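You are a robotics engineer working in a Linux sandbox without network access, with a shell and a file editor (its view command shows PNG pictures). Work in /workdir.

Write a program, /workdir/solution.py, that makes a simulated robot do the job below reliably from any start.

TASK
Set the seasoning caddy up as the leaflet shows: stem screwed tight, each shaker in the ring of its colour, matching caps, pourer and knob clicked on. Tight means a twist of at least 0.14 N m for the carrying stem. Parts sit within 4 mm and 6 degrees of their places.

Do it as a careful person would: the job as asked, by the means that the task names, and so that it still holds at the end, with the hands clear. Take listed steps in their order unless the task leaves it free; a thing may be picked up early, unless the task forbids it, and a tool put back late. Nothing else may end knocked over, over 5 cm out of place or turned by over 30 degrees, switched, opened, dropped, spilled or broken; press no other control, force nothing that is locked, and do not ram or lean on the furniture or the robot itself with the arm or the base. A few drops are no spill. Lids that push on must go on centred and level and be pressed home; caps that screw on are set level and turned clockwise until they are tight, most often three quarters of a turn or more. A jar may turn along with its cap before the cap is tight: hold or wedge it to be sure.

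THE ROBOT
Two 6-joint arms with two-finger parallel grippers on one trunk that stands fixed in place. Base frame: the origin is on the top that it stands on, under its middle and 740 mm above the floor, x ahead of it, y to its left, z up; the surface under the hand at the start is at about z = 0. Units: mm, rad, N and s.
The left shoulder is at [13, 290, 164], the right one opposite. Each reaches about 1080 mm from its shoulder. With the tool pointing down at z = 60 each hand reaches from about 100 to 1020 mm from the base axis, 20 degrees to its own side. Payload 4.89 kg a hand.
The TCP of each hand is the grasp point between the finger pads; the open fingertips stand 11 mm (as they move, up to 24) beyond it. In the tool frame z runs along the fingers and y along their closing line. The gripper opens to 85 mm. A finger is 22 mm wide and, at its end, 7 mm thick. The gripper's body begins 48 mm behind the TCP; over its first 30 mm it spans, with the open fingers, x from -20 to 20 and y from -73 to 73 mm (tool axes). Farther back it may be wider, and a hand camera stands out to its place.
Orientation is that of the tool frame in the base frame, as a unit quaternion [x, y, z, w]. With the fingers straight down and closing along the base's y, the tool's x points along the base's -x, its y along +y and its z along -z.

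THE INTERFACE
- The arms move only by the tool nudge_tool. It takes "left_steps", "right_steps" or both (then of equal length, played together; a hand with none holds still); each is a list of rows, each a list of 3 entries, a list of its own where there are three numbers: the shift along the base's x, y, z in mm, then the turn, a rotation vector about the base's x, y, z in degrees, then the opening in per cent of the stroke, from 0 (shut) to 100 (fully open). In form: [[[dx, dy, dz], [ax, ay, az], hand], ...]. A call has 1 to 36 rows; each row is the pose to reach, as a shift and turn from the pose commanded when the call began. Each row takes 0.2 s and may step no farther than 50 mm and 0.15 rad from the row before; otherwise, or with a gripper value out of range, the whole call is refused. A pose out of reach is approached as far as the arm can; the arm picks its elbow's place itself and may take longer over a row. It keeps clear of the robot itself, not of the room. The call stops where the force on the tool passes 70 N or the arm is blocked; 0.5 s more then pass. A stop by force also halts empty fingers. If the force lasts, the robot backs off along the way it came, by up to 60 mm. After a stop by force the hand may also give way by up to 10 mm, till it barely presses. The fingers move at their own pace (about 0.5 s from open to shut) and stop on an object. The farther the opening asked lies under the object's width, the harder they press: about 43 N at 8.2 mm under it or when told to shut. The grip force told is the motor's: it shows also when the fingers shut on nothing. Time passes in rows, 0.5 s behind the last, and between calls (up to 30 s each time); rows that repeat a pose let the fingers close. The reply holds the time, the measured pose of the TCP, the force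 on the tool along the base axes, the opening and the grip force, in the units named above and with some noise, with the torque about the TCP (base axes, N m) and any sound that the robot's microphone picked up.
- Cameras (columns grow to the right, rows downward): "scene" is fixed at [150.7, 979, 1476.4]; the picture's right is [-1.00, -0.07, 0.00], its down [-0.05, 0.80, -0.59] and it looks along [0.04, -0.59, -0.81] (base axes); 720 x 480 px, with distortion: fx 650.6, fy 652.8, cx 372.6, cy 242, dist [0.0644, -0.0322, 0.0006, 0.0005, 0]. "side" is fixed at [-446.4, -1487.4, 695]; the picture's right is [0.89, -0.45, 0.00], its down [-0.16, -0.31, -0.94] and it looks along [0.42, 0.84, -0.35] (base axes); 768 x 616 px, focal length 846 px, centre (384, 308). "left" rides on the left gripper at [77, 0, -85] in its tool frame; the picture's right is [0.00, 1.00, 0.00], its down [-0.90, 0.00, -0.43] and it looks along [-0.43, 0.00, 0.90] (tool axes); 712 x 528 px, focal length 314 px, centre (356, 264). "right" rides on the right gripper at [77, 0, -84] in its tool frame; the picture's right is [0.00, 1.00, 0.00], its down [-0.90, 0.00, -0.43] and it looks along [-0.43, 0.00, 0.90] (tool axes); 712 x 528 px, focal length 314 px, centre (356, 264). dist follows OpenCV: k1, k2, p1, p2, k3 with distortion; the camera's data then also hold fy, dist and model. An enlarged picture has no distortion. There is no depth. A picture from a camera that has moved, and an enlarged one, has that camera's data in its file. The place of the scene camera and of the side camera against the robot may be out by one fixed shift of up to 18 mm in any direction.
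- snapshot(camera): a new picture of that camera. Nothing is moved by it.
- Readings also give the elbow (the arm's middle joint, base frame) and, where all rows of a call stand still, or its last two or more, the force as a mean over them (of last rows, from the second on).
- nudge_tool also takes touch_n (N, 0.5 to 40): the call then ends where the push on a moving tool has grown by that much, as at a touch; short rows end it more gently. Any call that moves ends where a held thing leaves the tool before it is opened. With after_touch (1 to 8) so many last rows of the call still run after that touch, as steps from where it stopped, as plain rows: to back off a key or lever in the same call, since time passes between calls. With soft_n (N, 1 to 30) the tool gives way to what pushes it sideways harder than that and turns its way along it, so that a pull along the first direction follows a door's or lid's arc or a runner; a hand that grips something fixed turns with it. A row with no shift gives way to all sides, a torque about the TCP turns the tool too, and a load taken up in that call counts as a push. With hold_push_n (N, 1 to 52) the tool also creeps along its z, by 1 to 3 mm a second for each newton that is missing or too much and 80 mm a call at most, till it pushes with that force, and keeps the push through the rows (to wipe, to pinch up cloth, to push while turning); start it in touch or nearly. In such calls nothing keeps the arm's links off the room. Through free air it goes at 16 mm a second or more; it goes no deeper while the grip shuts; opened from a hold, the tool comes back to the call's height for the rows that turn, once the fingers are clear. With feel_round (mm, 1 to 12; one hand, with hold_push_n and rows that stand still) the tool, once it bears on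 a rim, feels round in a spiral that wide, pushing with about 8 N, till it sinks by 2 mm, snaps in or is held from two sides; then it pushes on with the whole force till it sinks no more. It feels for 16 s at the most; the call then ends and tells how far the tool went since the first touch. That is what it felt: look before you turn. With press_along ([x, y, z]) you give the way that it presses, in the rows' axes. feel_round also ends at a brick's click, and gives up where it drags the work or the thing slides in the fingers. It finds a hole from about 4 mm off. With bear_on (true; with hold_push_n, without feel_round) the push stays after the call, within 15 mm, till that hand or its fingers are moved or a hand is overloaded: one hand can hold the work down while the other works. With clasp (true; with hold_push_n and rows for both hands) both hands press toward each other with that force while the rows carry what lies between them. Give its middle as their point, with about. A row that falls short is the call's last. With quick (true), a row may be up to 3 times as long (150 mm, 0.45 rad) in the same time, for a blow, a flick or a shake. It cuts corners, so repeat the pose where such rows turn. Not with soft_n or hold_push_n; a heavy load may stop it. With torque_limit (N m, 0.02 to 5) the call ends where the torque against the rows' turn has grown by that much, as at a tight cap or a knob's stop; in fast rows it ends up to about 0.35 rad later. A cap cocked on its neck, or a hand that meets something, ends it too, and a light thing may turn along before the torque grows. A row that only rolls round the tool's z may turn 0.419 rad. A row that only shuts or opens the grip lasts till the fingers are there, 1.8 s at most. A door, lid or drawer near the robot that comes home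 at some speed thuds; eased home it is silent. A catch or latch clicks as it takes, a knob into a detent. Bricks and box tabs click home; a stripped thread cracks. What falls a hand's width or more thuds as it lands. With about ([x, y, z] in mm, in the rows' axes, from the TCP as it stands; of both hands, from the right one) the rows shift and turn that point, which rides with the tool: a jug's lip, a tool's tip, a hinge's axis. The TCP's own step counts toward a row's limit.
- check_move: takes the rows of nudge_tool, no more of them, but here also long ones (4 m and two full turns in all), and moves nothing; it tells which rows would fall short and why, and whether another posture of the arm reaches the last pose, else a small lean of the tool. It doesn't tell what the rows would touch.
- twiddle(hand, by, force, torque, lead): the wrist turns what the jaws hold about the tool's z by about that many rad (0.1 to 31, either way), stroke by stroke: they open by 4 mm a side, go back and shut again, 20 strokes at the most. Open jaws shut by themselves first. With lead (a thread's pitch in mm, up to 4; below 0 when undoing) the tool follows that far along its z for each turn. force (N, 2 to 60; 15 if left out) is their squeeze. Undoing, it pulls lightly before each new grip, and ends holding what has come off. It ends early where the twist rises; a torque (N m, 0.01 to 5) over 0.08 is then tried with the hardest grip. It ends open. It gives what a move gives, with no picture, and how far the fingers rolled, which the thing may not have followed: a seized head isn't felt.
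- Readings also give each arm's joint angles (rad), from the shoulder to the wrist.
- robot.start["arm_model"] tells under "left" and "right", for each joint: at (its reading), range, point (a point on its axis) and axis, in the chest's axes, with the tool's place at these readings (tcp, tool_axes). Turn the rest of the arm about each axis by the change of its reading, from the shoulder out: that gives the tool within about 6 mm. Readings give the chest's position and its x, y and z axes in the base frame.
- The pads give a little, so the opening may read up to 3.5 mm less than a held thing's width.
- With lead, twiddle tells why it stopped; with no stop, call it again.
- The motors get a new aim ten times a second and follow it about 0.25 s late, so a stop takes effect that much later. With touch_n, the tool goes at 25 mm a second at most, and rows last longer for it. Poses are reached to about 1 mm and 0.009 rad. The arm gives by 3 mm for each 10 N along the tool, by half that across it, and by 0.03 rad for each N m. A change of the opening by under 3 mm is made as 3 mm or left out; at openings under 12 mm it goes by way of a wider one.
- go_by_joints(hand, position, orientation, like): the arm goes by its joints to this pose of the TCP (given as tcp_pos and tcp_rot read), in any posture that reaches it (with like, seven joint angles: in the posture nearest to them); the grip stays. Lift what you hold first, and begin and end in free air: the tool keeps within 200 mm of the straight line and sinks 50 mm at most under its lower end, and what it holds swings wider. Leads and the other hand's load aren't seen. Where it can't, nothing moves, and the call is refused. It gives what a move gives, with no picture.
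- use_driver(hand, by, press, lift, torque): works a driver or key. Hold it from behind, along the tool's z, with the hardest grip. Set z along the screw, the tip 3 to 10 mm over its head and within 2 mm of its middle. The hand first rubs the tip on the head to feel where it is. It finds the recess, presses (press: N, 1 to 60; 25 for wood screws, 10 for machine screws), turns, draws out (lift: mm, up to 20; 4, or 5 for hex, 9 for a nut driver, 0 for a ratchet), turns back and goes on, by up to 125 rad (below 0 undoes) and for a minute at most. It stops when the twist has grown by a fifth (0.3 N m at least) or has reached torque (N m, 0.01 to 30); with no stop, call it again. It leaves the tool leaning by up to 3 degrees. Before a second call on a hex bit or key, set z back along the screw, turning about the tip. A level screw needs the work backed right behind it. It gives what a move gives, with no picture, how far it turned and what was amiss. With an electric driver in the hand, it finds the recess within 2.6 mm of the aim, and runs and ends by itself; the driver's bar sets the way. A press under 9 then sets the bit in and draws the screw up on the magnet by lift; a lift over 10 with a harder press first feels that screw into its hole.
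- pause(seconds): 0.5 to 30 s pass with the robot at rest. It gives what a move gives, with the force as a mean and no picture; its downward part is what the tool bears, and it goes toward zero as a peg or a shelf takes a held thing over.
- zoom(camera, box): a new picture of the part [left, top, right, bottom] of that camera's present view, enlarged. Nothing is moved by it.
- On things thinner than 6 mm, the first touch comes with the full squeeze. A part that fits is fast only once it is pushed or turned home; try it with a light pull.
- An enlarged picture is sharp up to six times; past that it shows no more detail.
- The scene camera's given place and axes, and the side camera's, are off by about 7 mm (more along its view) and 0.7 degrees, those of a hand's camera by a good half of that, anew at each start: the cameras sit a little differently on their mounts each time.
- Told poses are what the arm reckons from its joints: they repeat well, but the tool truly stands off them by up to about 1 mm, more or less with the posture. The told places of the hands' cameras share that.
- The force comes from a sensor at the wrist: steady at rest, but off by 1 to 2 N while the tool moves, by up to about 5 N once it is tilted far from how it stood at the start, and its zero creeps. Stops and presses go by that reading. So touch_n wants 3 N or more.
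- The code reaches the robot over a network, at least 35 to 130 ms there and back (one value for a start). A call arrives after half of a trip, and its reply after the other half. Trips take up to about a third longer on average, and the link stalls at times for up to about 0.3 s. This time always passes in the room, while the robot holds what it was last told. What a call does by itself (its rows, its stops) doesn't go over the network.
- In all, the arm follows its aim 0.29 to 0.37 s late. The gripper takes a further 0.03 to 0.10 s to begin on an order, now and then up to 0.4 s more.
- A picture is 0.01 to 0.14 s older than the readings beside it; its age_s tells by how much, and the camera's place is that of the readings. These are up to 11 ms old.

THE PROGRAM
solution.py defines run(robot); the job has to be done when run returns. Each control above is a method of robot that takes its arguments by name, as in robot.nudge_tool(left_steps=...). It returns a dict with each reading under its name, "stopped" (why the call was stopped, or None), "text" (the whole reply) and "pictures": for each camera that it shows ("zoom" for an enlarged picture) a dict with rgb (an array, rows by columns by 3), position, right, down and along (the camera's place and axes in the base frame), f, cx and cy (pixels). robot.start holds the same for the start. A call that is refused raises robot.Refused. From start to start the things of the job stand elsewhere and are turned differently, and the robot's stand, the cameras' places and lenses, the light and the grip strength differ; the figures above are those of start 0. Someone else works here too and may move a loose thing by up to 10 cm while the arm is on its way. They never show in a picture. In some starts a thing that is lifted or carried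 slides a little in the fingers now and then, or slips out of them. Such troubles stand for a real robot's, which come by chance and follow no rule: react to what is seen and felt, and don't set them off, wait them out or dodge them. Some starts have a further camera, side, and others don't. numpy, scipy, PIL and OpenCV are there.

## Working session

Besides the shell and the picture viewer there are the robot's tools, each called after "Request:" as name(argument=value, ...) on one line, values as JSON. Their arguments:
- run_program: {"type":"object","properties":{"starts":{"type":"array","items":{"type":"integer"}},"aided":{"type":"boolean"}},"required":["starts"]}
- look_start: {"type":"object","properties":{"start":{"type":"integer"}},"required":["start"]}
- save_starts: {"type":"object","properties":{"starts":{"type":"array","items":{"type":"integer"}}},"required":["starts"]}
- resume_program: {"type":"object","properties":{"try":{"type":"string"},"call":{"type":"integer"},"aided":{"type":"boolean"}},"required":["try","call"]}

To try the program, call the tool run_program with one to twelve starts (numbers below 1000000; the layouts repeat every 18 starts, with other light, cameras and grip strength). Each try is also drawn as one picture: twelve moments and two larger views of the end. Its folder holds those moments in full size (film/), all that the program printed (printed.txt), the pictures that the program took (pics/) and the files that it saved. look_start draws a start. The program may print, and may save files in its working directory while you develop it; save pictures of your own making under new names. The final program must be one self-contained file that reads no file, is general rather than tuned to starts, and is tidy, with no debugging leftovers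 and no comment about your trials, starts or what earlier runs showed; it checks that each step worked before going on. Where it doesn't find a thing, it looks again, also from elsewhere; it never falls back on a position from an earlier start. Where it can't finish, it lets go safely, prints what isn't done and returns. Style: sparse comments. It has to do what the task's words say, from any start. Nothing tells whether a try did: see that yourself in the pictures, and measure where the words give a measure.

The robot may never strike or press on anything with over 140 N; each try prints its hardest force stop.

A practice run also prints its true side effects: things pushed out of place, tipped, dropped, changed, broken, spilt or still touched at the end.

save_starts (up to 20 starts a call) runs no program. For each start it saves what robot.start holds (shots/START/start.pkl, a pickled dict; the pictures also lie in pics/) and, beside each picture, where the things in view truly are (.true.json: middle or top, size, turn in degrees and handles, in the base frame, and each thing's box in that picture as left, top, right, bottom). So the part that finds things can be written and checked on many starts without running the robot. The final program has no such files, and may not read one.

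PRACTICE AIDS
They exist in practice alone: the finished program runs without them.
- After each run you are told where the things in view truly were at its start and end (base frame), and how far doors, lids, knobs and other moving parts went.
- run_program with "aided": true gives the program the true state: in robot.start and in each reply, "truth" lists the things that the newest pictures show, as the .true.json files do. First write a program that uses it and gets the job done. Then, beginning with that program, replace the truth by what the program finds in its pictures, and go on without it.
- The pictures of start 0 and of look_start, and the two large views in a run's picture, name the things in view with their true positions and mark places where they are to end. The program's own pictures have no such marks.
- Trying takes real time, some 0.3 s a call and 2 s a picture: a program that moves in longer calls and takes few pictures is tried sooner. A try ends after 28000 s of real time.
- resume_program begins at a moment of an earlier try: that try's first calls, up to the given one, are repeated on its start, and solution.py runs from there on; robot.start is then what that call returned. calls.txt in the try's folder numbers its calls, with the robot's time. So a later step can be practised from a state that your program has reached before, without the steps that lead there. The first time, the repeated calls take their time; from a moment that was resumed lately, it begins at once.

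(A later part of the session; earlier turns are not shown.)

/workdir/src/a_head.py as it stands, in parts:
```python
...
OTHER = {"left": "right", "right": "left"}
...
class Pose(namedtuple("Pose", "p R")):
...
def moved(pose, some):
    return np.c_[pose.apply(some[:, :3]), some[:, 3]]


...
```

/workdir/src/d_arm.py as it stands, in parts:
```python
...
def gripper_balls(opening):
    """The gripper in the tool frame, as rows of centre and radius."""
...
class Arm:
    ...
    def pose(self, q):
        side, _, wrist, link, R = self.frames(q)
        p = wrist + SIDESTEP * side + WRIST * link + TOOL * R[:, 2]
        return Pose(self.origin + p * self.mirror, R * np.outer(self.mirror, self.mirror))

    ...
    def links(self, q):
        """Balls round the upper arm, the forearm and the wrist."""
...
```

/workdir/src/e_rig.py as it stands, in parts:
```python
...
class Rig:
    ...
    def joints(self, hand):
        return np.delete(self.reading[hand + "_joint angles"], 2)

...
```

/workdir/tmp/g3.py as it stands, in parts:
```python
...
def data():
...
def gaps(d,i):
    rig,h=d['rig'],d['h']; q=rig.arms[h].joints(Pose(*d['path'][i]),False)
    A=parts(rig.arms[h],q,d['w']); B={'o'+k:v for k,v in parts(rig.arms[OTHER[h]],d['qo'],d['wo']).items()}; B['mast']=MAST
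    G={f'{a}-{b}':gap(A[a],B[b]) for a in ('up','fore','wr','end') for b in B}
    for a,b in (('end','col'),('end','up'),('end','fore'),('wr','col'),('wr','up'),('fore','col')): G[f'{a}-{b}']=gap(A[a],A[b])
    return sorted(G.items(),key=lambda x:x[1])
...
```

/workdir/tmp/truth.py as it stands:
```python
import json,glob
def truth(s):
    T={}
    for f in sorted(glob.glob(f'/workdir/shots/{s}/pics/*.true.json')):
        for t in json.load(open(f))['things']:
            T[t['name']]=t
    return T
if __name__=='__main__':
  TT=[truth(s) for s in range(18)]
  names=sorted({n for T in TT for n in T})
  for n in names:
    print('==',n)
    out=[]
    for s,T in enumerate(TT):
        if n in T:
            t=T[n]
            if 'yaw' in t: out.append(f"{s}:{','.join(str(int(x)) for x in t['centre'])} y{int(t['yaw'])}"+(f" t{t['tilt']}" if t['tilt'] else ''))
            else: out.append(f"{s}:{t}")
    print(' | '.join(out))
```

```bash
cd /workdir; cat src/i_job.py; cat tmp/devwrap.py
```

```text
# ---------------------------------------------------------------- the job

SQUEEZE, TWIST, PITCH, TRIES = 9.0, 0.24, 1.0, 12
PINCH_PUSH, FULL_PUSH = 21.0, 49.0


class Job:
    def __init__(self, robot):
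        self.rig = Rig(robot)
        self.scene = Scene(self.rig)
        self.planner = Planner(self.scene)
        self.troubles = Trouble, robot.Refused

    def seat(self, part):
        return self.scene.block.pose @ part.seat

    def carry(self, part, hand, in_hand):
        part.hand, part.in_hand = hand, in_hand
        self.rig.load[hand] = moved(in_hand, part.shape.balls)
        self.scene.map_room()

    def let_go(self, hand):
        self.rig.load[hand] = NO_BALLS
        self.rig.grip(hand, self.rig.width(hand) + RELEASE)
        self.rig.move(hand, back(self.rig.tool(hand), 65), pace=12)

    def close_in(self, hand, goal, width):
        """Moves the open fingers round a part and shuts them on it."""
        rig = self.rig
        opening = rig.asked[hand]
        rig.line(hand, goal, pace=5, touch_n=6)
        if np.linalg.norm(rig.tool(hand).p - goal.p) > 3.5:
            raise Trouble("the fingers met something")
        rig.grip(hand, width - SQUEEZE)
        if not -4.5 < rig.width(hand) - width < 3:
            rig.grip(hand, opening)
            raise Trouble("the fingers did not get the part")

    def approach(self, part):
        """Brings a hand close to a part, looking twice on the way. Gives the hand and its hold."""
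        rig, scene, planner = self.rig, self.scene, self.planner
        for _ in range(4):
            if part.shape.round:
                part.pose = levelled(part.pose)
            scene.map_room(part)
            access = planner.access(part)
            scene.map_room()
            if not access:
                raise Trouble(f"there is no room to take the {part.name}")
            hand, hold, opening = access
            planned = part.pose @ hold.pose
            if abs(rig.width(hand) - opening) > 2:
                rig.grip(hand, opening)
            rig.travel(hand, planner.standoff(hand, planned), then=[planned, back(planned, 45)])
            far = rig.look(hand, part.middle, 250)
            scene.refresh([far], part)
            if part.lost:
                part.doubts.append(part.middle)
                raise Trouble(f"the {part.name} is not where it was")
            scene.map_room(part)
            goal = part.pose @ hold.pose
            if apart(goal, planned) < 15 and planner.crowding(hand, goal, hold.width, opening) < np.inf:
                break
        else:
            raise Trouble(f"the {part.name} does not stay in one place")
        rig.move(hand, back(goal, 45), pace=25)
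        near = rig.look(hand, part.middle, part.shape.size + 60)
        scene.check(part, [near])
        if not part.lost:
            scene.check(part, [near, far])
        if part.lost or apart(part.pose @ hold.pose, goal) > 15:
            raise Trouble(f"the {part.name} has moved")
        rig.settle(hand, back(part.pose @ hold.pose, 45))
        return hand, hold

    def pick(self, part):
        rig = self.rig
        hand, hold = self.approach(part)
        part.used.append(hold)
        if hold.drag is not None:
            return self.draw_clear(part, hand, hold)
        self.close_in(hand, part.pose @ hold.pose, hold.width)
        if part.seated:
            return self.release(part, hand, self.screw(hand))
        part.origin, part.misses = part.pose, 0
        self.carry(part, hand, hold.pose.inv())
        rig.move(hand, rig.tool(hand).shifted(50 * Z), pace=12)

    def draw_clear(self, part, hand, hold):
        """Rolls or slides a part a little way under the fingertips."""
        rig = self.rig
        part.tries += 1
        if rig.line(hand, (part.pose @ hold.pose).shifted(-6 * Z), pace=3, touch_n=4)["stopped"]:
            shares = np.clip(np.linspace(-0.15, 1.15, 26), 0, 1)
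            rig.rub(hand, [rig.tool(hand).shifted(share * hold.drag) for share in shares], 5)
            part.pose = part.pose.shifted(hold.drag / (2 if part.rolls else 1))
        rig.move(hand, back(rig.tool(hand), 60), pace=8)

    def refit(self, part, views):
        """Finds how a part sits in the fingers."""
        tool = self.rig.tool(part.hand)
        match, pose = self.scene.match(part, views), tool @ part.in_hand
        for span, lean in ((9, 24), (18, 60)):
            turns = np.outer(range(-lean, lean + 1, 6), Y * DEG)
            quality, fit = match.track(pose, (span, 0, span), turns, PINCHED, tool.R)
            if quality > LIKELY:
                break
        if quality > FAINT:
            self.carry(part, part.hand, tool.inv() @ fit)

    def hand_over(self, part):
        """Passes a part to the other hand, which takes it by its top. Tells whether there was a way."""
        rig, giver, taker = self.rig, part.hand, OTHER[part.hand]
        self.refit(part, [rig.look(giver, part.middle, part.shape.size + 60)])
        meeting = self.planner.meeting(part)
        if not meeting:
            return False
        pose, hold = meeting
        rig.grip(taker, hold.width + 20)
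        rig.travel(giver, pose)
        views = [rig.look(giver, (pose @ part.in_hand).apply(part.shape.middle), part.shape.size + 60)]
        before = part.in_hand
        self.refit(part, views)
        if apart(before, part.in_hand) > 6:
            raise Trouble(f"the {part.name} slid in the fingers")
        goal = part.pose @ hold.pose
        rig.travel(taker, back(goal, 80), alone=True)
        rig.move(taker, back(goal, 45), pace=25)
        view = rig.look(taker, part.middle, part.shape.size + 60)
        quality, seen = self.scene.match(part, [view]).track(part.pose, (3, 3, 3), [0 * Z], SEATED * [1, 1, 3, 5, 5, 1])
        if quality > LIKELY and apart(seen, part.pose) < 8:
            goal = seen @ hold.pose
        rig.settle(taker, back(goal, 45))
        self.close_in(taker, goal, hold.width)
        part.misses = 0
        self.carry(part, taker, hold.pose.inv())
        self.let_go(giver)
        return True

    def aim(self, part, view):
        """The tool pose that seats a held part, by a view of both the part and what it goes onto."""
        scene, base = self.scene, part.base
        self.refit(part, [view])
        seat = scene.match(scene.block, [view]).refine(scene.block.pose, (2, 1.5, 1, 0.7), SEATED) @ part.seat
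        if base is not scene.block:
            match, expected = scene.match(base, [view]), seat @ part.seat.inv() @ base.seat
            seen = match.refine(expected, (2, 1.5, 1, 0.7), SEATED * [0.3, 0.3, 0.1, 1, 1, 1])
            if match.shown(seen) > 0.4 and match.quality(seen) < FAINT / 2:
                base.done, base.seated, base.lost = False, False, True
                raise Trouble(f"the {base.name} has left its place")
            seat = seat.shifted(np.clip(seen.p - expected.p, -1, 1) * [1, 1, 0])
        R = swing(part.pose.axis, Z) @ part.pose.R if part.shape.round else seat.R
        return Pose(seat.p, R) @ part.in_hand.inv()

    def insert(self, part, goal):
        """Lowers a held part into its place. Tells how far short of home it ends."""
        rig, hand, snaps = self.rig, part.hand, self.rig.snaps

        def short():
            return rig.tool(hand).p[2] - goal.p[2]

        rig.line(hand, goal.shifted(-1.5 * Z), pace=2, touch_n=4)
        if short() > part.entry - 5:
            rig.rub(hand, [rig.tool(hand)] * 8, 10, feel_round=5)
        if short() > part.entry - 5:
            part.misses += 1
            raise Trouble(f"the {part.name} did not go in")
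        if part.fastening == "click" and rig.snaps == snaps:
            rig.push(hand, PINCH_PUSH)
        elif short() > (6 if part.fastening == "screw" else 2) and rig.snaps == snaps:
            rig.push(hand, 8)
        return short()

    def screw(self, hand):
        """Turns the stem clockwise. Tells whether the twist was reached."""
        for _ in range(5):
            stopped = self.rig.call("twiddle", hand=hand, by=12, force=20, torque=TWIST, lead=PITCH)["stopped"]
            self.rig.asked[hand] = self.rig.width(hand)
            if stopped:
                return "torque asked" in stopped
        return False

    def place(self, part):
        """Puts a held part in its place. Tells whether the hand has room for that."""
        rig, scene, hand = self.rig, self.scene, part.hand
        for _ in range(3):
            _, planned = self.planner.placing(hand, part, part.in_hand, rig.width(hand), self.seat(part))
            if planned is None:
                return False
            rig.travel(hand, planned.shifted((part.entry + HOVER) * Z), then=[planned])
            view = rig.look(hand, self.seat(part).apply(part.entry * Z), 250)
            self.refit(part, [view])
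            scene.refresh([view], scene.block)
            if scene.block.lost:
                raise Trouble("the block is not where it was")
            goal = self.aim(part, view)
            if not part.upright(part.in_hand):
                return False
            width = rig.width(hand)
            if apart(goal, planned) < 12 and self.planner.crowding(hand, goal.shifted(3 * Z), width, width + 6) < np.inf:
                break
        else:
            return False
        rig.move(hand, goal.shifted((part.entry + 7) * Z), pace=15)
        goal = self.aim(part, rig.look(hand, self.seat(part).apply((part.entry + part.shape.top / 3) * Z), 140))
        rig.settle(hand, goal.shifted((part.entry + 5) * Z))
        snaps = rig.snaps
        short = self.insert(part, goal)
        part.hand, part.seated, rig.load[hand] = None, True, NO_BALLS
        if part.fastening == "screw":
            self.release(part, hand, self.screw(hand))
        else:
            self.release(part, hand, rig.snaps > snaps if part.fastening else short < 3)
        return True

    def release(self, part, hand, firm):
        """Lets go of a part in its place; it is done if it is firm and seen to sit well."""
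        self.let_go(hand)
        part.done = self.inspect(part, hand) and firm
        part.tries += int(not part.done and part.fastening != "click")

    def sighting(self, part, views):
        """The quality with which a part is seen at its place, and whether it sits well there."""
        seat, middle = self.seat(part), part.shape.middle
        quality, pose = self.scene.match(part, views).track(seat, (3, 3, 3), [0 * Z], FREE / 3)
        return quality, np.linalg.norm(pose.apply(middle) - seat.apply(middle)) < 3.5 and angle(pose.axis, Z) < 5 * DEG

    def inspect(self, part, hand):
        """Whether a part sits well, looking also from above where in doubt. One that is not there counts as lost."""
        rig, scene = self.rig, self.scene
        scene.map_room()
        views = [rig.look(hand, part.middle, 160)]
        quality, well = self.sighting(part, views)
        if quality < LIKELY or not well:
            for pose in scene.vantages(hand, part.middle, 260, 2):
                rig.travel(hand, pose)
                views.append(rig.look(hand, part.middle, 160))
            quality, well = self.sighting(part, views)
        if quality < FAINT:
            part.done, part.seated, part.lost = False, False, True
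            raise Trouble(f"the {part.name} is not in its place")
        return well

    def press(self, part):
        """Presses a part that sits loosely in its place home with the fingertips."""
        rig, scene = self.rig, self.scene
        scene.map_room(part)
        hand, goal = self.planner.pressing(part, PRESSING)
        scene.map_room()
        rig.grip(hand, PRESSING)
        rig.travel(hand, back(goal, 50), then=[goal])
        rig.settle(hand, back(goal, 35))
        rig.line(hand, back(goal, -3), pace=3, touch_n=4)
        if rig.tool(hand).p[2] - goal.p[2] < part.entry:
            rig.push(hand, FULL_PUSH if part.fastening else 10)
        home = abs(rig.tool(hand).p[2] - goal.p[2]) < 3
        rig.move(hand, back(goal, 70), pace=12)
        part.done = self.inspect(part, hand) and home
        if not part.done:
            part.seated = False
            raise Trouble(f"the {part.name} did not go home")

    def set_down(self, part):
        """Puts a held part on a free spot."""
        rig, hand, spot = self.rig, part.hand, self.planner.resting_place(part)
        goal = self.planner.placing(hand, part, part.in_hand, rig.width(hand), spot)[1] or spot @ part.in_hand.inv()
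        rig.travel(hand, goal.shifted(50 * Z), then=[goal])
        rig.line(hand, goal.shifted(-5 * Z), pace=4, touch_n=4)
        part.pose, part.hand = rig.tool(hand) @ part.in_hand, None
        self.let_go(hand)
        self.scene.map_room()

    def held(self):
        return [part for part in self.scene.parts if part.hand]

    def advance(self, part):
        """Does the next thing that a part needs."""
        scene = self.scene
        missing = [thing for thing in scene.missing() if thing in (scene.block, part) or not (thing.sought or part.hand)]
        if self.held() and not part.hand:
            self.set_down(self.held()[0])
        elif missing:
            scene.seek(missing[0])
        elif part.hand:
            upright = part.upright(part.in_hand)
            if not (upright and part.misses < 3 and self.place(part)):
                part.tries += int(upright)
                if not self.hand_over(part):
                    part.tries += int(not upright)
                    self.set_down(part)
        elif part.seated and part.fastening != "screw":
            self.press(part)
        else:
            self.pick(part)

    def recover(self):
        """Takes note of a part that has fallen, and draws the hands back after a mishap."""
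        rig = self.rig
        for part in self.held():
            if not len(rig.load[part.hand]):
                part.pose, part.hand, part.lost = rig.tool(part.hand) @ part.in_hand, None, True
                rig.call("pause", seconds=4)
        self.scene.map_room()
        for hand in sorted(HANDS, key=lambda hand: len(rig.load[hand])):
            tool, held, other = rig.tool(hand), rig.hand_balls(hand), rig.body(OTHER[hand])
            away = tool.shifted(45 * Z) if len(rig.load[hand]) else back(tool, 45)
            now, then = (rig.clearance(hand, rig.arms[hand].joints(pose), held, other) for pose in (tool, away))
            if now < min(then, 20):
                rig.line(hand, away, pace=12)

    def attempt(self, step, *arguments):
        """Tells whether a step went without trouble."""
        with suppress(*self.troubles):
            step(*arguments)
            return True
        for _ in range(2):
            with suppress(*self.troubles):
                self.recover()
                break
        return False

    def survey(self):
        rig = self.rig
        for hand in HANDS:
            rig.line(hand, Pose(rig.tool(hand).p * [1, 1, 0] + 400 * Z, rig.tool(hand).R))
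        return any(self.attempt(self.scene.explore, rig.rng.uniform(-40, 40, 3) * (n > 0)) for n in range(4))

    def review(self):
        """Looks over the caddy for parts that have left their places."""
        rig, scene = self.rig, self.scene
        hand, views = min(HANDS, key=lambda hand: np.linalg.norm(rig.tool(hand).p - scene.block.middle)), []
        for pose in scene.vantages(hand, scene.block.middle, 300, 2):
            rig.travel(hand, pose)
            views.append(rig.look(hand, scene.block.middle + 50 * Z, 320))
        done = [part for part in scene.parts if part.done]
        for part in done if views else ():
            if not any(other.base is part for other in done) and self.sighting(part, views)[0] < FAINT:
                self.inspect(part, hand)

    def pending(self):
        return next((part for part in self.scene.parts if not part.done and part.tries < TRIES
                     and (part.base is self.scene.block or part.base.done)), None)

    def run(self):
        for _ in range(3 if self.survey() else 0):
            while part := self.pending():
                if not self.attempt(self.advance, part):
                    part.tries += 1
            for part in self.held() * 3:
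                if part.hand:
                    self.attempt(self.set_down, part)
            if self.attempt(self.review):
                break


def run(robot):
    job = Job(robot)
    job.run()
    left = [part.name for part in job.scene.parts if not part.done]
    print("Not done: " + ", ".join(left) if left else "The caddy is set up.")


# ======== development instrumentation ========
import pickle,time,traceback,os,json
np.set_printoptions(precision=1,suppress=True,linewidth=200)
LOG=open('log.txt','w',buffering=1)
DEV=dict(calls=0,t=0,n=0,job=None,depth=0)
def say(*a): print(f"[{DEV['t']:6.1f} #{DEV['calls']} cpu{time.process_time():.0f}]"+' '*DEV['depth'],*a,file=LOG)
def ps(P): return 'None' if P is None else f"{P.p} ax{np.round(P.axis*100).astype(int)}"
class Proxy:
    def __init__(s,r): s.r=r; s.start=r.start; s.Refused=r.Refused
    def __getattr__(s,n):
        def f(**k):
            try: r=getattr(s.r,n)(**k)
            except s.Refused as e: say('REFUSED',n,str(e)[:200]); raise
            DEV['calls']+=1; DEV['t']=r.get('time',DEV['t'])
            if n!='zoom':
                h=k.get('hand') or ('left' if 'left_steps' in k else 'right')
                o={a:b for a,b in k.items() if 'steps' not in a and a not in('press_along','hand')}
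                x={a:b for a,b in r.items() if not a.startswith(('time','left','right','chest','text','stopped','pictures','truth')) and 'hardest' not in str(b)}
                if o or r.get('stopped') or x: say(f"  . {h[0]} {o} pos{r[h+'_tcp_pos']} F{r[h+'_force']} w{r[h+'_width']}",str(r['stopped'] or '').replace('stopped in ','')[:95],*x.values())
            return r
        return f
def wrap(cls,name,show=None,enter=False):
    f=getattr(cls,name)
    def g(self,*a,**k):
        nm=' '.join(x.name if isinstance(x,Thing) else x for x in a if isinstance(x,(Thing,str)))
        if enter: say(name,nm); DEV['depth']+=1
        try: r=f(self,*a,**k)
        except Trouble as e:
            if not hasattr(e,'told'): e.told=1; say('TROUBLE in',name,nm,':',e)
            raise
        finally: DEV['depth']-=enter
        if show:
            m=show(self,r,*a,**k)
            if m: say(name,nm,m)
        return r
    setattr(cls,name,g)
for n in ('pick','hand_over','place','press','set_down','recover','advance','draw_clear','review'):
    if hasattr(Job,n): wrap(Job,n,enter=n!='advance')
for n in ('explore','seek'): wrap(Scene,n,enter=True)
wrap(Scene,'tune',lambda s,r,h,v: f"err {s.rig.lenses[h].error.p} {turn_vector(s.rig.lenses[h].error.R)/DEG} block {ps(s.block.pose)}")
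wrap(Scene,'search',lambda s,r,t,*a,**k: f"q{r:.2f} "+('LOST' if t.lost else f"{t.middle} ax{np.round(t.pose.axis*100).astype(int)}"))
wrap(Rig,'lean',lambda s,r,h,p: f"{p} -> z{s.tool(h).p[2]} F{s.force(h)}")
wrap(Job,'sighting',lambda s,r,p,v: f"q{r[0]:.2f} {r[1]} views{len(v)}")
wrap(Planner,'access',lambda s,r,p: 'none' if not r else f"{r[0]} w{r[1].width} op{r[2]} tilt{tilt(p.pose@r[1].pose):.0f} lean{angle(r[1].pose.axis,-Z)/DEG:.0f}")
wrap(Job,'insert',lambda s,r,p,g: f"short {r:.1f} side {(s.rig.tool(p.hand).p-g.p)[:2]}")
def baseq(s,p,v):
    if p.base is s.scene.block: return ''
    m=s.scene.match(p.base,[v]); P=m.refine(p.base.pose,(2,1.5,1,.7),SEATED*[.3,.3,.1,1,1,1]); return f" baseq{m.quality(P):.2f} shown{m.shown(P):.2f}"
wrap(Job,'aim',lambda s,r,p,v: f"goal {r.p} seat {(r@p.in_hand).p-s.seat(p).p} in_hand {ps(p.in_hand)}"+baseq(s,p,v))
wrap(Rig,'travel')
os.makedirs('fits',exist_ok=True)
def overlay(view,shape,pose,screens,floor,tag):
    im=view.image.copy()
    for _,P,_ in Match(shape,[view],screens,floor).outlines(pose):
        for u in view.pixels(P): cv2.circle(im,(int(u[0]*4),int(u[1]*4)),5,(255,0,255),-1,cv2.LINE_AA,2)
    cv2.putText(im,tag,(3,20),0,.7,(0,0,0),4); cv2.putText(im,tag,(3,20),0,.7,(255,255,0),2)
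    DEV['n']+=1; cv2.imwrite(f"fits/{DEV['calls']:04d}_{DEV['n']:03d}_{tag.split(' q')[0].replace(' ','_')}.jpg",im[...,::-1],[1,80])
_track=Match.track
def track(self,pose,*a,**k):
    q,fit=_track(self,pose,*a,**k); sc=DEV['job'].scene
    th=[t for t in (sc.block,*sc.parts) if t.shape is self.shape][0]
    d=fit.apply(self.shape.middle)-pose.apply(self.shape.middle); da=angle(fit.axis,pose.axis)/DEG
    if th is DEV.get('part') or q<.4 or np.linalg.norm(d)>2.5:
        say(f"  ~ {th.name} q{q:.2f} d{d} {da:.1f}deg"); overlay(self.views[0],self.shape,fit,self.screens,self.floor,f"{th.name} q{q:.2f}")
    return q,fit
Match.track=track
_zoom=Rig.zoom
def zoom(self,*a,**k):
    v=_zoom(self,*a,**k)
    pickle.dump(dict(told=tuple(v.told),f=v.f,centre=v.centre,depth=v.depth,blind=v.blind.astype('f4'),hand=a[0],tool=tuple(self.tool(a[0])),error=tuple(v.lens.error),gain=v.lens.gain,state=state(DEV['job'])),open(f"fits/{DEV['calls']:04d}.pkl",'wb'))
    return v
Rig.zoom=zoom
KEYS=('pose','lost','seated','hand','doubts','in_hand','origin','done','tries','misses','sought')
def plain(v): return ('P',*v) if isinstance(v,Pose) else v
def posed(v): return Pose(*v[1:]) if isinstance(v,tuple) and v and isinstance(v[0],str) else v
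def things(job): sc=job.scene; return [sc.leaflet,sc.block,*sc.boards,*sc.parts]
def state(job):
    r=job.rig
    return dict(things=[{k:plain(getattr(t,k)) for k in KEYS if hasattr(t,k)} for t in things(job)],asked=dict(r.asked),load=dict(r.load),floor=r.floor,
                lenses={h:(tuple(l.error),l.gain) for h,l in r.lenses.items()},reading={k:v for k,v in r.reading.items() if k not in('pictures','text','arm_model')},calls=DEV['calls'])
def restore(job,S):
    r=job.rig
    for t,d in zip(things(job),S['things']):
        for k,v in d.items(): setattr(t,k,posed(v))
    r.asked,r.load,r.floor=S['asked'],S['load'],S['floor']
    for h,(e,g) in S['lenses'].items(): r.lenses[h].error=Pose(*e); r.lenses[h].gain=g
    job.scene.map_room()
_advance=Job.advance
def advance(self,part):
    DEV['part']=part
    if os.path.exists('/workdir/tmp/STOP') or DEV['t']>LIMIT_T or part.tries>LIMIT_TRIES: raise KeyboardInterrupt
    pickle.dump(state(self),open(f"fits/state_{DEV['calls']}.pkl",'wb'))
    return _advance(self,part)
Job.advance=advance
def run(robot):
    robot=Proxy(robot)
    try:
        if not robot.start.get('pictures',{}).get('left') or RESUME:
            src,n=RESUME; now=robot.start
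            robot.start=pickle.load(open(f'/workdir/runs/{src}/fits/start.pkl','rb'))
            pickle.dump(robot.start,open('fits/start.pkl','wb'))
            DEV['job']=job=Job(robot); job.rig.reading=now; DEV['calls']=n
            restore(job,pickle.load(open(f'/workdir/runs/{src}/fits/state_{n}.pkl','rb')))
            job.survey=lambda: True
        else:
            S=dict(robot.start); S['pictures']={h:{k:(v*0 if k=='rgb' else v) for k,v in S['pictures'][h].items()} for h in HANDS}
            pickle.dump(S,open('fits/start.pkl','wb'))
            DEV['job']=job=Job(robot)
        HOOK(job)
        job.run()
        say('END not done:',[p.name for p in job.scene.parts if not p.done],'tries',{p.name:p.tries for p in job.scene.parts if p.tries})
    except KeyboardInterrupt: say('STOPPED')
    except Exception: say('CRASH',traceback.format_exc())
RESUME=None; LIMIT_T=1150; LIMIT_TRIES=6
def HOOK(job): pass
```

```bash
cd /workdir; cat tmp/g3.py; cat tmp/p1.py; cat tmp/tr.sh tmp/lg.sh; cat tmp/env.py; timeout 200 python3 tmp/g3.py | tail -40
```

```text
exec(open('/workdir/tmp/env.py').read())
import re,collections
def data():
    out=[]
    for f in sorted(glob.glob('/workdir/runs/014_start*/guard.pkl')):
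        class R: start=pickle.load(open(os.path.dirname(f)+'/fits/start.pkl','rb'))
        rig=Rig(R)
        for d in pickle.load(open(f,'rb')):
            m=re.search(r"row (\d+): (.*?);",d['text']); d['row']=int(m[1])-1 if m else None; d['why']=m[2] if m else 'free'; d['rig']=rig
            out.append(d)
    return out
def parts(arm,q,w):
    up,fo,wr=arm.links(q); return dict(col=arm.column,up=up,fore=fo,wr=wr,end=moved(arm.pose(q),gripper_balls(w)))
def gaps(d,i):
    rig,h=d['rig'],d['h']; q=rig.arms[h].joints(Pose(*d['path'][i]),False)
    A=parts(rig.arms[h],q,d['w']); B={'o'+k:v for k,v in parts(rig.arms[OTHER[h]],d['qo'],d['wo']).items()}; B['mast']=MAST
    G={f'{a}-{b}':gap(A[a],B[b]) for a in ('up','fore','wr','end') for b in B}
    for a,b in (('end','col'),('end','up'),('end','fore'),('wr','col'),('wr','up'),('fore','col')): G[f'{a}-{b}']=gap(A[a],A[b])
    return sorted(G.items(),key=lambda x:x[1])
if __name__=='__main__':
    D=data(); print(len(D),collections.Counter(d['why'] for d in D)); S=collections.defaultdict(list)
    for d in D:
        i=d['row'] if d['row'] is not None else -1
        if d['row'] is not None and i<8: S['EARLY '+d['why'],gaps(d,i)[0][0]].append(gaps(d,i)[0][1]); continue
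        g=gaps(d,i)[0]; S[d['why'][-14:],g[0]].append(g[1])
    for k,v in sorted(S.items()): print(k,len(v),np.percentile(v,[0,10,50,90,100]).round())
exec(open('/workdir/tmp/env.py').read())
def load(s):
    D=pickle.load(open(glob.glob(f'/workdir/runs/0[01][06]_start{s}/shots.pkl')[0],'rb'))
    class R: start=dict(D['start'])
    rig=Rig(R); sc=Scene(rig); F=pickle.load(open(f'/workdir/tmp/found_{s}.pkl','rb'))
    for i,th in enumerate([sc.leaflet,sc.block,*sc.boards,*sc.parts]):
        if th.name+str(i) in F:
            th.pose=Pose(*F[th.name+str(i)]); th.lost=False
            if i>3:
                if 'cap' in th.name and th.pose.axis[2]<-.5: th.pose=th.pose@Pose(16*Z,DOWN)
                P=th.pose.apply(th.shape.skin[:,:3]); low=(P[:,2]-sc.ground(P[:,:2])).min()
                if abs(low)<4: th.pose=th.pose.shifted(-low*Z)
    return rig,sc,Planner(sc)
if __name__=='__main__':
  for s in map(int,sys.argv[1:]):
    rig,sc,pl=load(s); o=f'{s}({s%18}): '; t00=time.time()
    for p in sc.parts:
        if p.lost: p.seated=True; p.lost=False; continue
        if p.shape.round: p.pose=levelled(p.pose)
        sc.map_room(p); t0=time.time()
        g=pl.access(p)
        for _ in range(4):
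            if g and g[1].drag is not None:
                T=p.pose@g[1].pose; o+=f'<ROLL {p.name} {g[0]} {g[1].drag.round()} tilt{tilt(T):.0f}> '; p.pose=p.pose.shifted(g[1].drag/(2 if p.rolls else 1)); p.tries+=1; g=pl.access(p)
        p.tries=0
        if not g: o+=f'!!{p.name} NONE {p.middle.round()} '
        else:
            h,hold,op=g; tool=p.pose@hold.pose; c=pl.crowding(h,tool,hold.width,op); ih=hold.pose.inv(); x=''
            if not p.upright(ih):
                p.hand=h; p.in_hand=ih; rig.reading[h+'_width']=hold.width; rig.load[h]=moved(ih,p.shape.balls)
                try:
                    pose,h2=pl.meeting(p); x=f' HO z{pose.p[2]:.0f} t{tilt(pose):.0f}/{tilt(pose@ih@h2.pose):.0f} lean{angle(h2.pose.axis,-Z)/DEG:.0f} A{hold.width}'
                    rig.load[h]=NO_BALLS; p.hand=None; hp=OTHER[h]; ih=h2.pose.inv(); hold=h2
                except (Trouble,TypeError) as e: x=' !!'+str(e); rig.load[h]=NO_BALLS; p.hand=None; hp=h
            else: hp=h
            pc,pt=pl.placing(hp,p,ih,hold.width,sc.block.pose@p.seat)
            if x or c>1 or pc>2.5 or tilt(tool)>10 or op-g[1].width<20 or time.time()-t0>3: o+=f'[{p.name} {h[0]} tilt{tilt(tool):.0f} op+{op-g[1].width:.0f} c{c:.1f}{x} pc{pc:.1f} {time.time()-t0:.0f}s] '
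        p.seated=True
    print(o,'%.0fs'%(time.time()-t00),flush=True)
#!/bin/bash
# tr.sh 013 : trouble summary of a batch
for d in /workdir/runs/$1_start*; do echo "== $(basename $d): $(tail -1 $d/log.txt | cut -c1-160)"; grep TROUBLE $d/log.txt | sed -E 's/^\[ *([0-9]+)\.[0-9] #([0-9]+) cpu[0-9]+\] *TROUBLE in /\1 /; s/the (left|right) arm/arm/' | cut -c1-110 | awk '{t=$1; $1=""; if($0==p){c=c","t}else{if(p!="")print "   "c p; c=t; p=$0}} END{if(p!="")print "   "c p}'; done
#!/bin/bash
# lg.sh run from to : log lines between sim times
awk -v a=$2 -v b=$3 '{t=substr($0,2,6)+0; if(t>=a&&t<=b) print}' /workdir/runs/$1/log.txt | sed -E 's/ cpu[0-9]+//; s/ +/ /g; s/the force on the tool changed.*/TOUCH/; s/; the commanded.*//; s/\((left|right) hand\)//' | uniq | cut -c1-${4:-170}
import pickle,sys,glob,time,os
os.environ.setdefault('OMP_NUM_THREADS','1'); os.environ.setdefault('OPENBLAS_NUM_THREADS','1')
sys.path.insert(0,'/workdir/tmp')
for _f in sorted(glob.glob('/workdir/src/*.py')): exec(compile(open(_f).read(),_f,'exec'))
from truth import truth
from PIL import Image
np.set_printoptions(precision=2,suppress=True,linewidth=170)
def survey(s):
    D=pickle.load(open(glob.glob(f'/workdir/runs/0[01][06]_start{s}/shots.pkl')[0],'rb'))
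    class R: start=D['start']
    rig=Rig(R)
    views=[View(v['picture'],rig.lenses[v['hand']],v['blind'],520) for v in D['views']]
    for v,d in zip(views,D['views']): v.hand=d['hand']
    return rig,views
def draw(view,shape,pose,im=None,col=(255,0,255),k=1):
    im=view.image.copy() if im is None else im
    rows=shape.outline(pose.inv().apply(view.pose.p)); P=pose.apply(rows[:,:3]); P=P[view.sees(P)]
    for u in view.pixels(P): cv2.circle(im,(int((u[0]+.5)*k*4-2),int((u[1]+.5)*k*4-2)),3,col,-1,cv2.LINE_AA,2)
    return im
def crop(view,shape,pose,n=260):
    c=pose.apply(shape.middle); u=view.pixels(c); d=np.linalg.norm(c-view.pose.p); half=shape.size*.8*view.f/d; k=n/2/half
    M=np.array([[k,0,n/2-k*u[0]],[0,k,n/2-k*u[1]]]); im=cv2.warpAffine(view.image,M,(n,n),flags=cv2.INTER_CUBIC)
    rows=shape.outline(pose.inv().apply(view.pose.p)); P=pose.apply(rows[:,:3]); P=P[view.sees(P)]
    for q in (view.pixels(P)-u)*k+n/2: cv2.circle(im,(int(q[0]*4),int(q[1]*4)),3,(255,0,255),-1,cv2.LINE_AA,2)
    return im
def label(im,t):
    cv2.putText(im,t,(3,13),0,.45,(0,0,0),3); cv2.putText(im,t,(3,13),0,.45,(255,255,0),1); return im
def sheet(ims,cols,out='/workdir/tmp/a.png',w=None):
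    ims=list(ims)
    while len(ims)%cols: ims.append(ims[0]*0)
    im=Image.fromarray(np.vstack([np.hstack(ims[i:i+cols]) for i in range(0,len(ims),cols)]))
    if w: im=im.resize((w,int(im.height*w/im.width)),Image.LANCZOS)
    im.save(out)
(' the other arm', 'end-owr') 6 [-5. -4. -1.  9. 16.]
(' the other arm', 'fore-oend') 1 [-4. -4. -4. -4. -4.]
(' the other arm', 'wr-ocol') 1 [13. 13. 13. 13. 13.]
(' the other arm', 'wr-oend') 10 [-5. -5. -2.  1.  3.]
(' the other arm', 'wr-oup') 11 [-3. -1.  4. 13. 16.]
(' the other arm', 'wr-owr') 3 [-5. -3.  4.  5.  5.]
('EARLY joint 3 at its end (1 is at the shoulder)', 'end-oend') 1 [66. 66. 66. 66. 66.]
('EARLY joint 6 at its end (1 is at the shoulder)', 'end-fore') 28 [ 62.  68.  92. 106. 113.]
('EARLY joint 6 at its end (1 is at the shoulder)', 'end-mast') 2 [67. 68. 69. 71. 71.]
('EARLY joint 6 at its end (1 is at the shoulder)', 'end-oend') 1 [96. 96. 96. 96. 96.]
('EARLY joint 6 at its end (1 is at the shoulder)', 'end-oup') 2 [ 78.  80.  89.  98. 100.]
('EARLY joint 6 at its end (1 is at the shoulder)', 'end-owr') 1 [80. 80. 80. 80. 80.]
('EARLY joint 6 at its end (1 is at the shoulder)', 'end-up') 1 [95. 95. 95. 95. 95.]
('EARLY joint 6 at its end (1 is at the shoulder)', 'up-mast') 2 [81. 82. 84. 86. 87.]
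('EARLY joint 6 at its end (1 is at the shoulder)', 'wr-mast') 1 [65. 65. 65. 65. 65.]
('EARLY joint 6 at its end (1 is at the shoulder)', 'wr-oend') 2 [76. 77. 81. 84. 85.]
('EARLY joint 6 at its end (1 is at the shoulder)', 'wr-oup') 1 [77. 77. 77. 77. 77.]
('EARLY joint 6 at its end (1 is at the shoulder)', 'wr-up') 1 [68. 68. 68. 68. 68.]
("EARLY the arm can't take that pose from this posture", 'end-fore') 1 [73. 73. 73. 73. 73.]
('EARLY the arm would meet the other arm', 'end-oend') 1 [67. 67. 67. 67. 67.]
("EARLY the arm would meet the robot's body", 'end-col') 1 [69. 69. 69. 69. 69.]
("EARLY the arm would meet the robot's body", 'end-up') 2 [62. 62. 63. 64. 64.]
("e robot's body", 'end-col') 14 [14. 14. 17. 29. 39.]
("e robot's body", 'end-mast') 2 [-4. -4. -3. -1. -1.]
("e robot's body", 'end-ocol') 7 [21. 22. 25. 31. 32.]
("e robot's body", 'end-up') 273 [-2.  6. 15. 22. 38.]
("e robot's body", 'up-mast') 16 [-10.  -3.   5.  17.  18.]
("e robot's body", 'wr-up') 118 [ 5.  8. 14. 18. 23.]
('free', 'end-mast') 103 [-5. -3.  0.  5.  6.]
('free', 'end-oend') 54 [-4. -3.  1.  5.  6.]
('free', 'end-oup') 3 [2. 3. 5. 5. 5.]
('free', 'end-owr') 14 [-4. -3.  1.  5.  6.]
('free', 'end-up') 3 [-2. -1.  2.  3.  3.]
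('free', 'fore-oend') 1 [-3. -3. -3. -3. -3.]
('free', 'fore-owr') 1 [-3. -3. -3. -3. -3.]
('free', 'up-mast') 19 [-5. -3.  0.  6.  6.]
('free', 'wr-mast') 8 [-4. -4. -1.  4.  4.]
('free', 'wr-oend') 24 [-4. -2.  2.  5.  5.]
('free', 'wr-oup') 6 [-5. -4.  0.  5.  6.]
('free', 'wr-owr') 14 [-4. -4.  2.  5.  5.]
```

```bash
cd /workdir; timeout 200 python3 tmp/g3.py | head -14; cat > tmp/g4.py <<'E'
exec(open('/workdir/tmp/g3.py').read().split("if __name__")[0])
D=data()
# details for end-up / end-col stops: which ball pair is closest
rows=[]
for d in D:
    if d['row'] is None or d['row']<8 or 'body' not in d['why']: continue
    rig,h=d['rig'],d['h']; arm=rig.arms[h]; q=arm.joints(Pose(*d['path'][d['row']]),False)
    g=gaps(d,d['row'])[0]
    if g[0] not in('end-up','end-col','end-ocol'): continue
    up=arm.links(q)[0]; gb=gripper_balls(d['w']); end=moved(arm.pose(q),gb)
    B={'end-up':up,'end-col':arm.column,'end-ocol':rig.arms[OTHER[h]].column}[g[0]]
    M=cdist(end[:,:3],B[:,:3])-end[:,3:]-B[:,3]; i,j=np.unravel_index(M.argmin(),M.shape)
    rows.append((g[0],j,round(g[1]),gb[i].round().astype(int).tolist(),end[i,2].round(),d['w']))
import collections
S=collections.defaultdict(list)
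for r in rows:
    kind='cam' if r[3][0]>50 else 'finger' if r[3][2]>-45 else 'knuckle' if r[3][2]>-90 and abs(r[3][1])>30 else 'body'
    S[r[0],r[1]//4*4 if r[0]=='end-up' else r[1],kind].append(r[2])
for k,v in sorted(S.items()): print(k,len(v),np.percentile(v,[0,50,90,100]))
E
python3 tmp/g4.py
```

```text
856 Counter({"the arm would meet the robot's body": 433, 'free': 250, 'the arm would meet the other arm': 129, 'joint 6 at its end (1 is at the shoulder)': 42, 'joint 3 at its end (1 is at the shoulder)': 1, "the arm can't take that pose from this posture": 1})
(' the other arm', 'end-ocol') 18 [ 0.  5. 10. 17. 18.]
(' the other arm', 'end-oup') 78 [ 0.  4. 11. 19. 22.]
(' the other arm', 'end-owr') 6 [-5. -4. -1.  9. 16.]
(' the other arm', 'fore-oend') 1 [-4. -4. -4. -4. -4.]
(' the other arm', 'wr-ocol') 1 [13. 13. 13. 13. 13.]
(' the other arm', 'wr-oend') 10 [-5. -5. -2.  1.  3.]
(' the other arm', 'wr-oup') 11 [-3. -1.  4. 13. 16.]
(' the other arm', 'wr-owr') 3 [-5. -3.  4.  5.  5.]
('EARLY joint 3 at its end (1 is at the shoulder)', 'end-oend') 1 [66. 66. 66. 66. 66.]
('EARLY joint 6 at its end (1 is at the shoulder)', 'end-fore') 28 [ 62.  68.  92. 106. 113.]
('EARLY joint 6 at its end (1 is at the shoulder)', 'end-mast') 2 [67. 68. 69. 71. 71.]
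('EARLY joint 6 at its end (1 is at the shoulder)', 'end-oend') 1 [96. 96. 96. 96. 96.]
('EARLY joint 6 at its end (1 is at the shoulder)', 'end-oup') 2 [ 78.  80.  89.  98. 100.]
('end-col', np.int64(0), 'finger') 1 [31. 31. 31. 31.]
('end-col', np.int64(2), 'finger') 1 [39. 39. 39. 39.]
('end-col', np.int64(5), 'finger') 1 [20. 20. 20. 20.]
('end-col', np.int64(6), 'cam') 3 [14.  14.  14.8 15. ]
('end-col', np.int64(6), 'finger') 7 [14.  17.  20.8 22. ]
('end-col', np.int64(6), 'knuckle') 1 [17. 17. 17. 17.]
('end-ocol', np.int64(2), 'cam') 1 [24. 24. 24. 24.]
('end-ocol', np.int64(2), 'finger') 3 [25. 25. 29. 30.]
('end-ocol', np.int64(3), 'knuckle') 1 [21. 21. 21. 21.]
('end-ocol', np.int64(4), 'finger') 1 [23. 23. 23. 23.]
('end-ocol', np.int64(5), 'body') 1 [32. 32. 32. 32.]
('end-up', np.int64(0), 'body') 12 [ 5. 17. 20. 20.]
('end-up', np.int64(0), 'cam') 77 [-2.  10.  15.4 38. ]
('end-up', np.int64(0), 'finger') 86 [-2. 16. 22. 24.]
('end-up', np.int64(0), 'knuckle') 77 [ 4. 18. 22. 25.]
('end-up', np.int64(4), 'body') 1 [17. 17. 17. 17.]
('end-up', np.int64(4), 'cam') 9 [11.  13.  16.4 18. ]
('end-up', np.int64(4), 'finger') 6 [22.  22.  22.5 23. ]
('end-up', np.int64(4), 'knuckle') 5 [19.  20.  22.2 23. ]
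```

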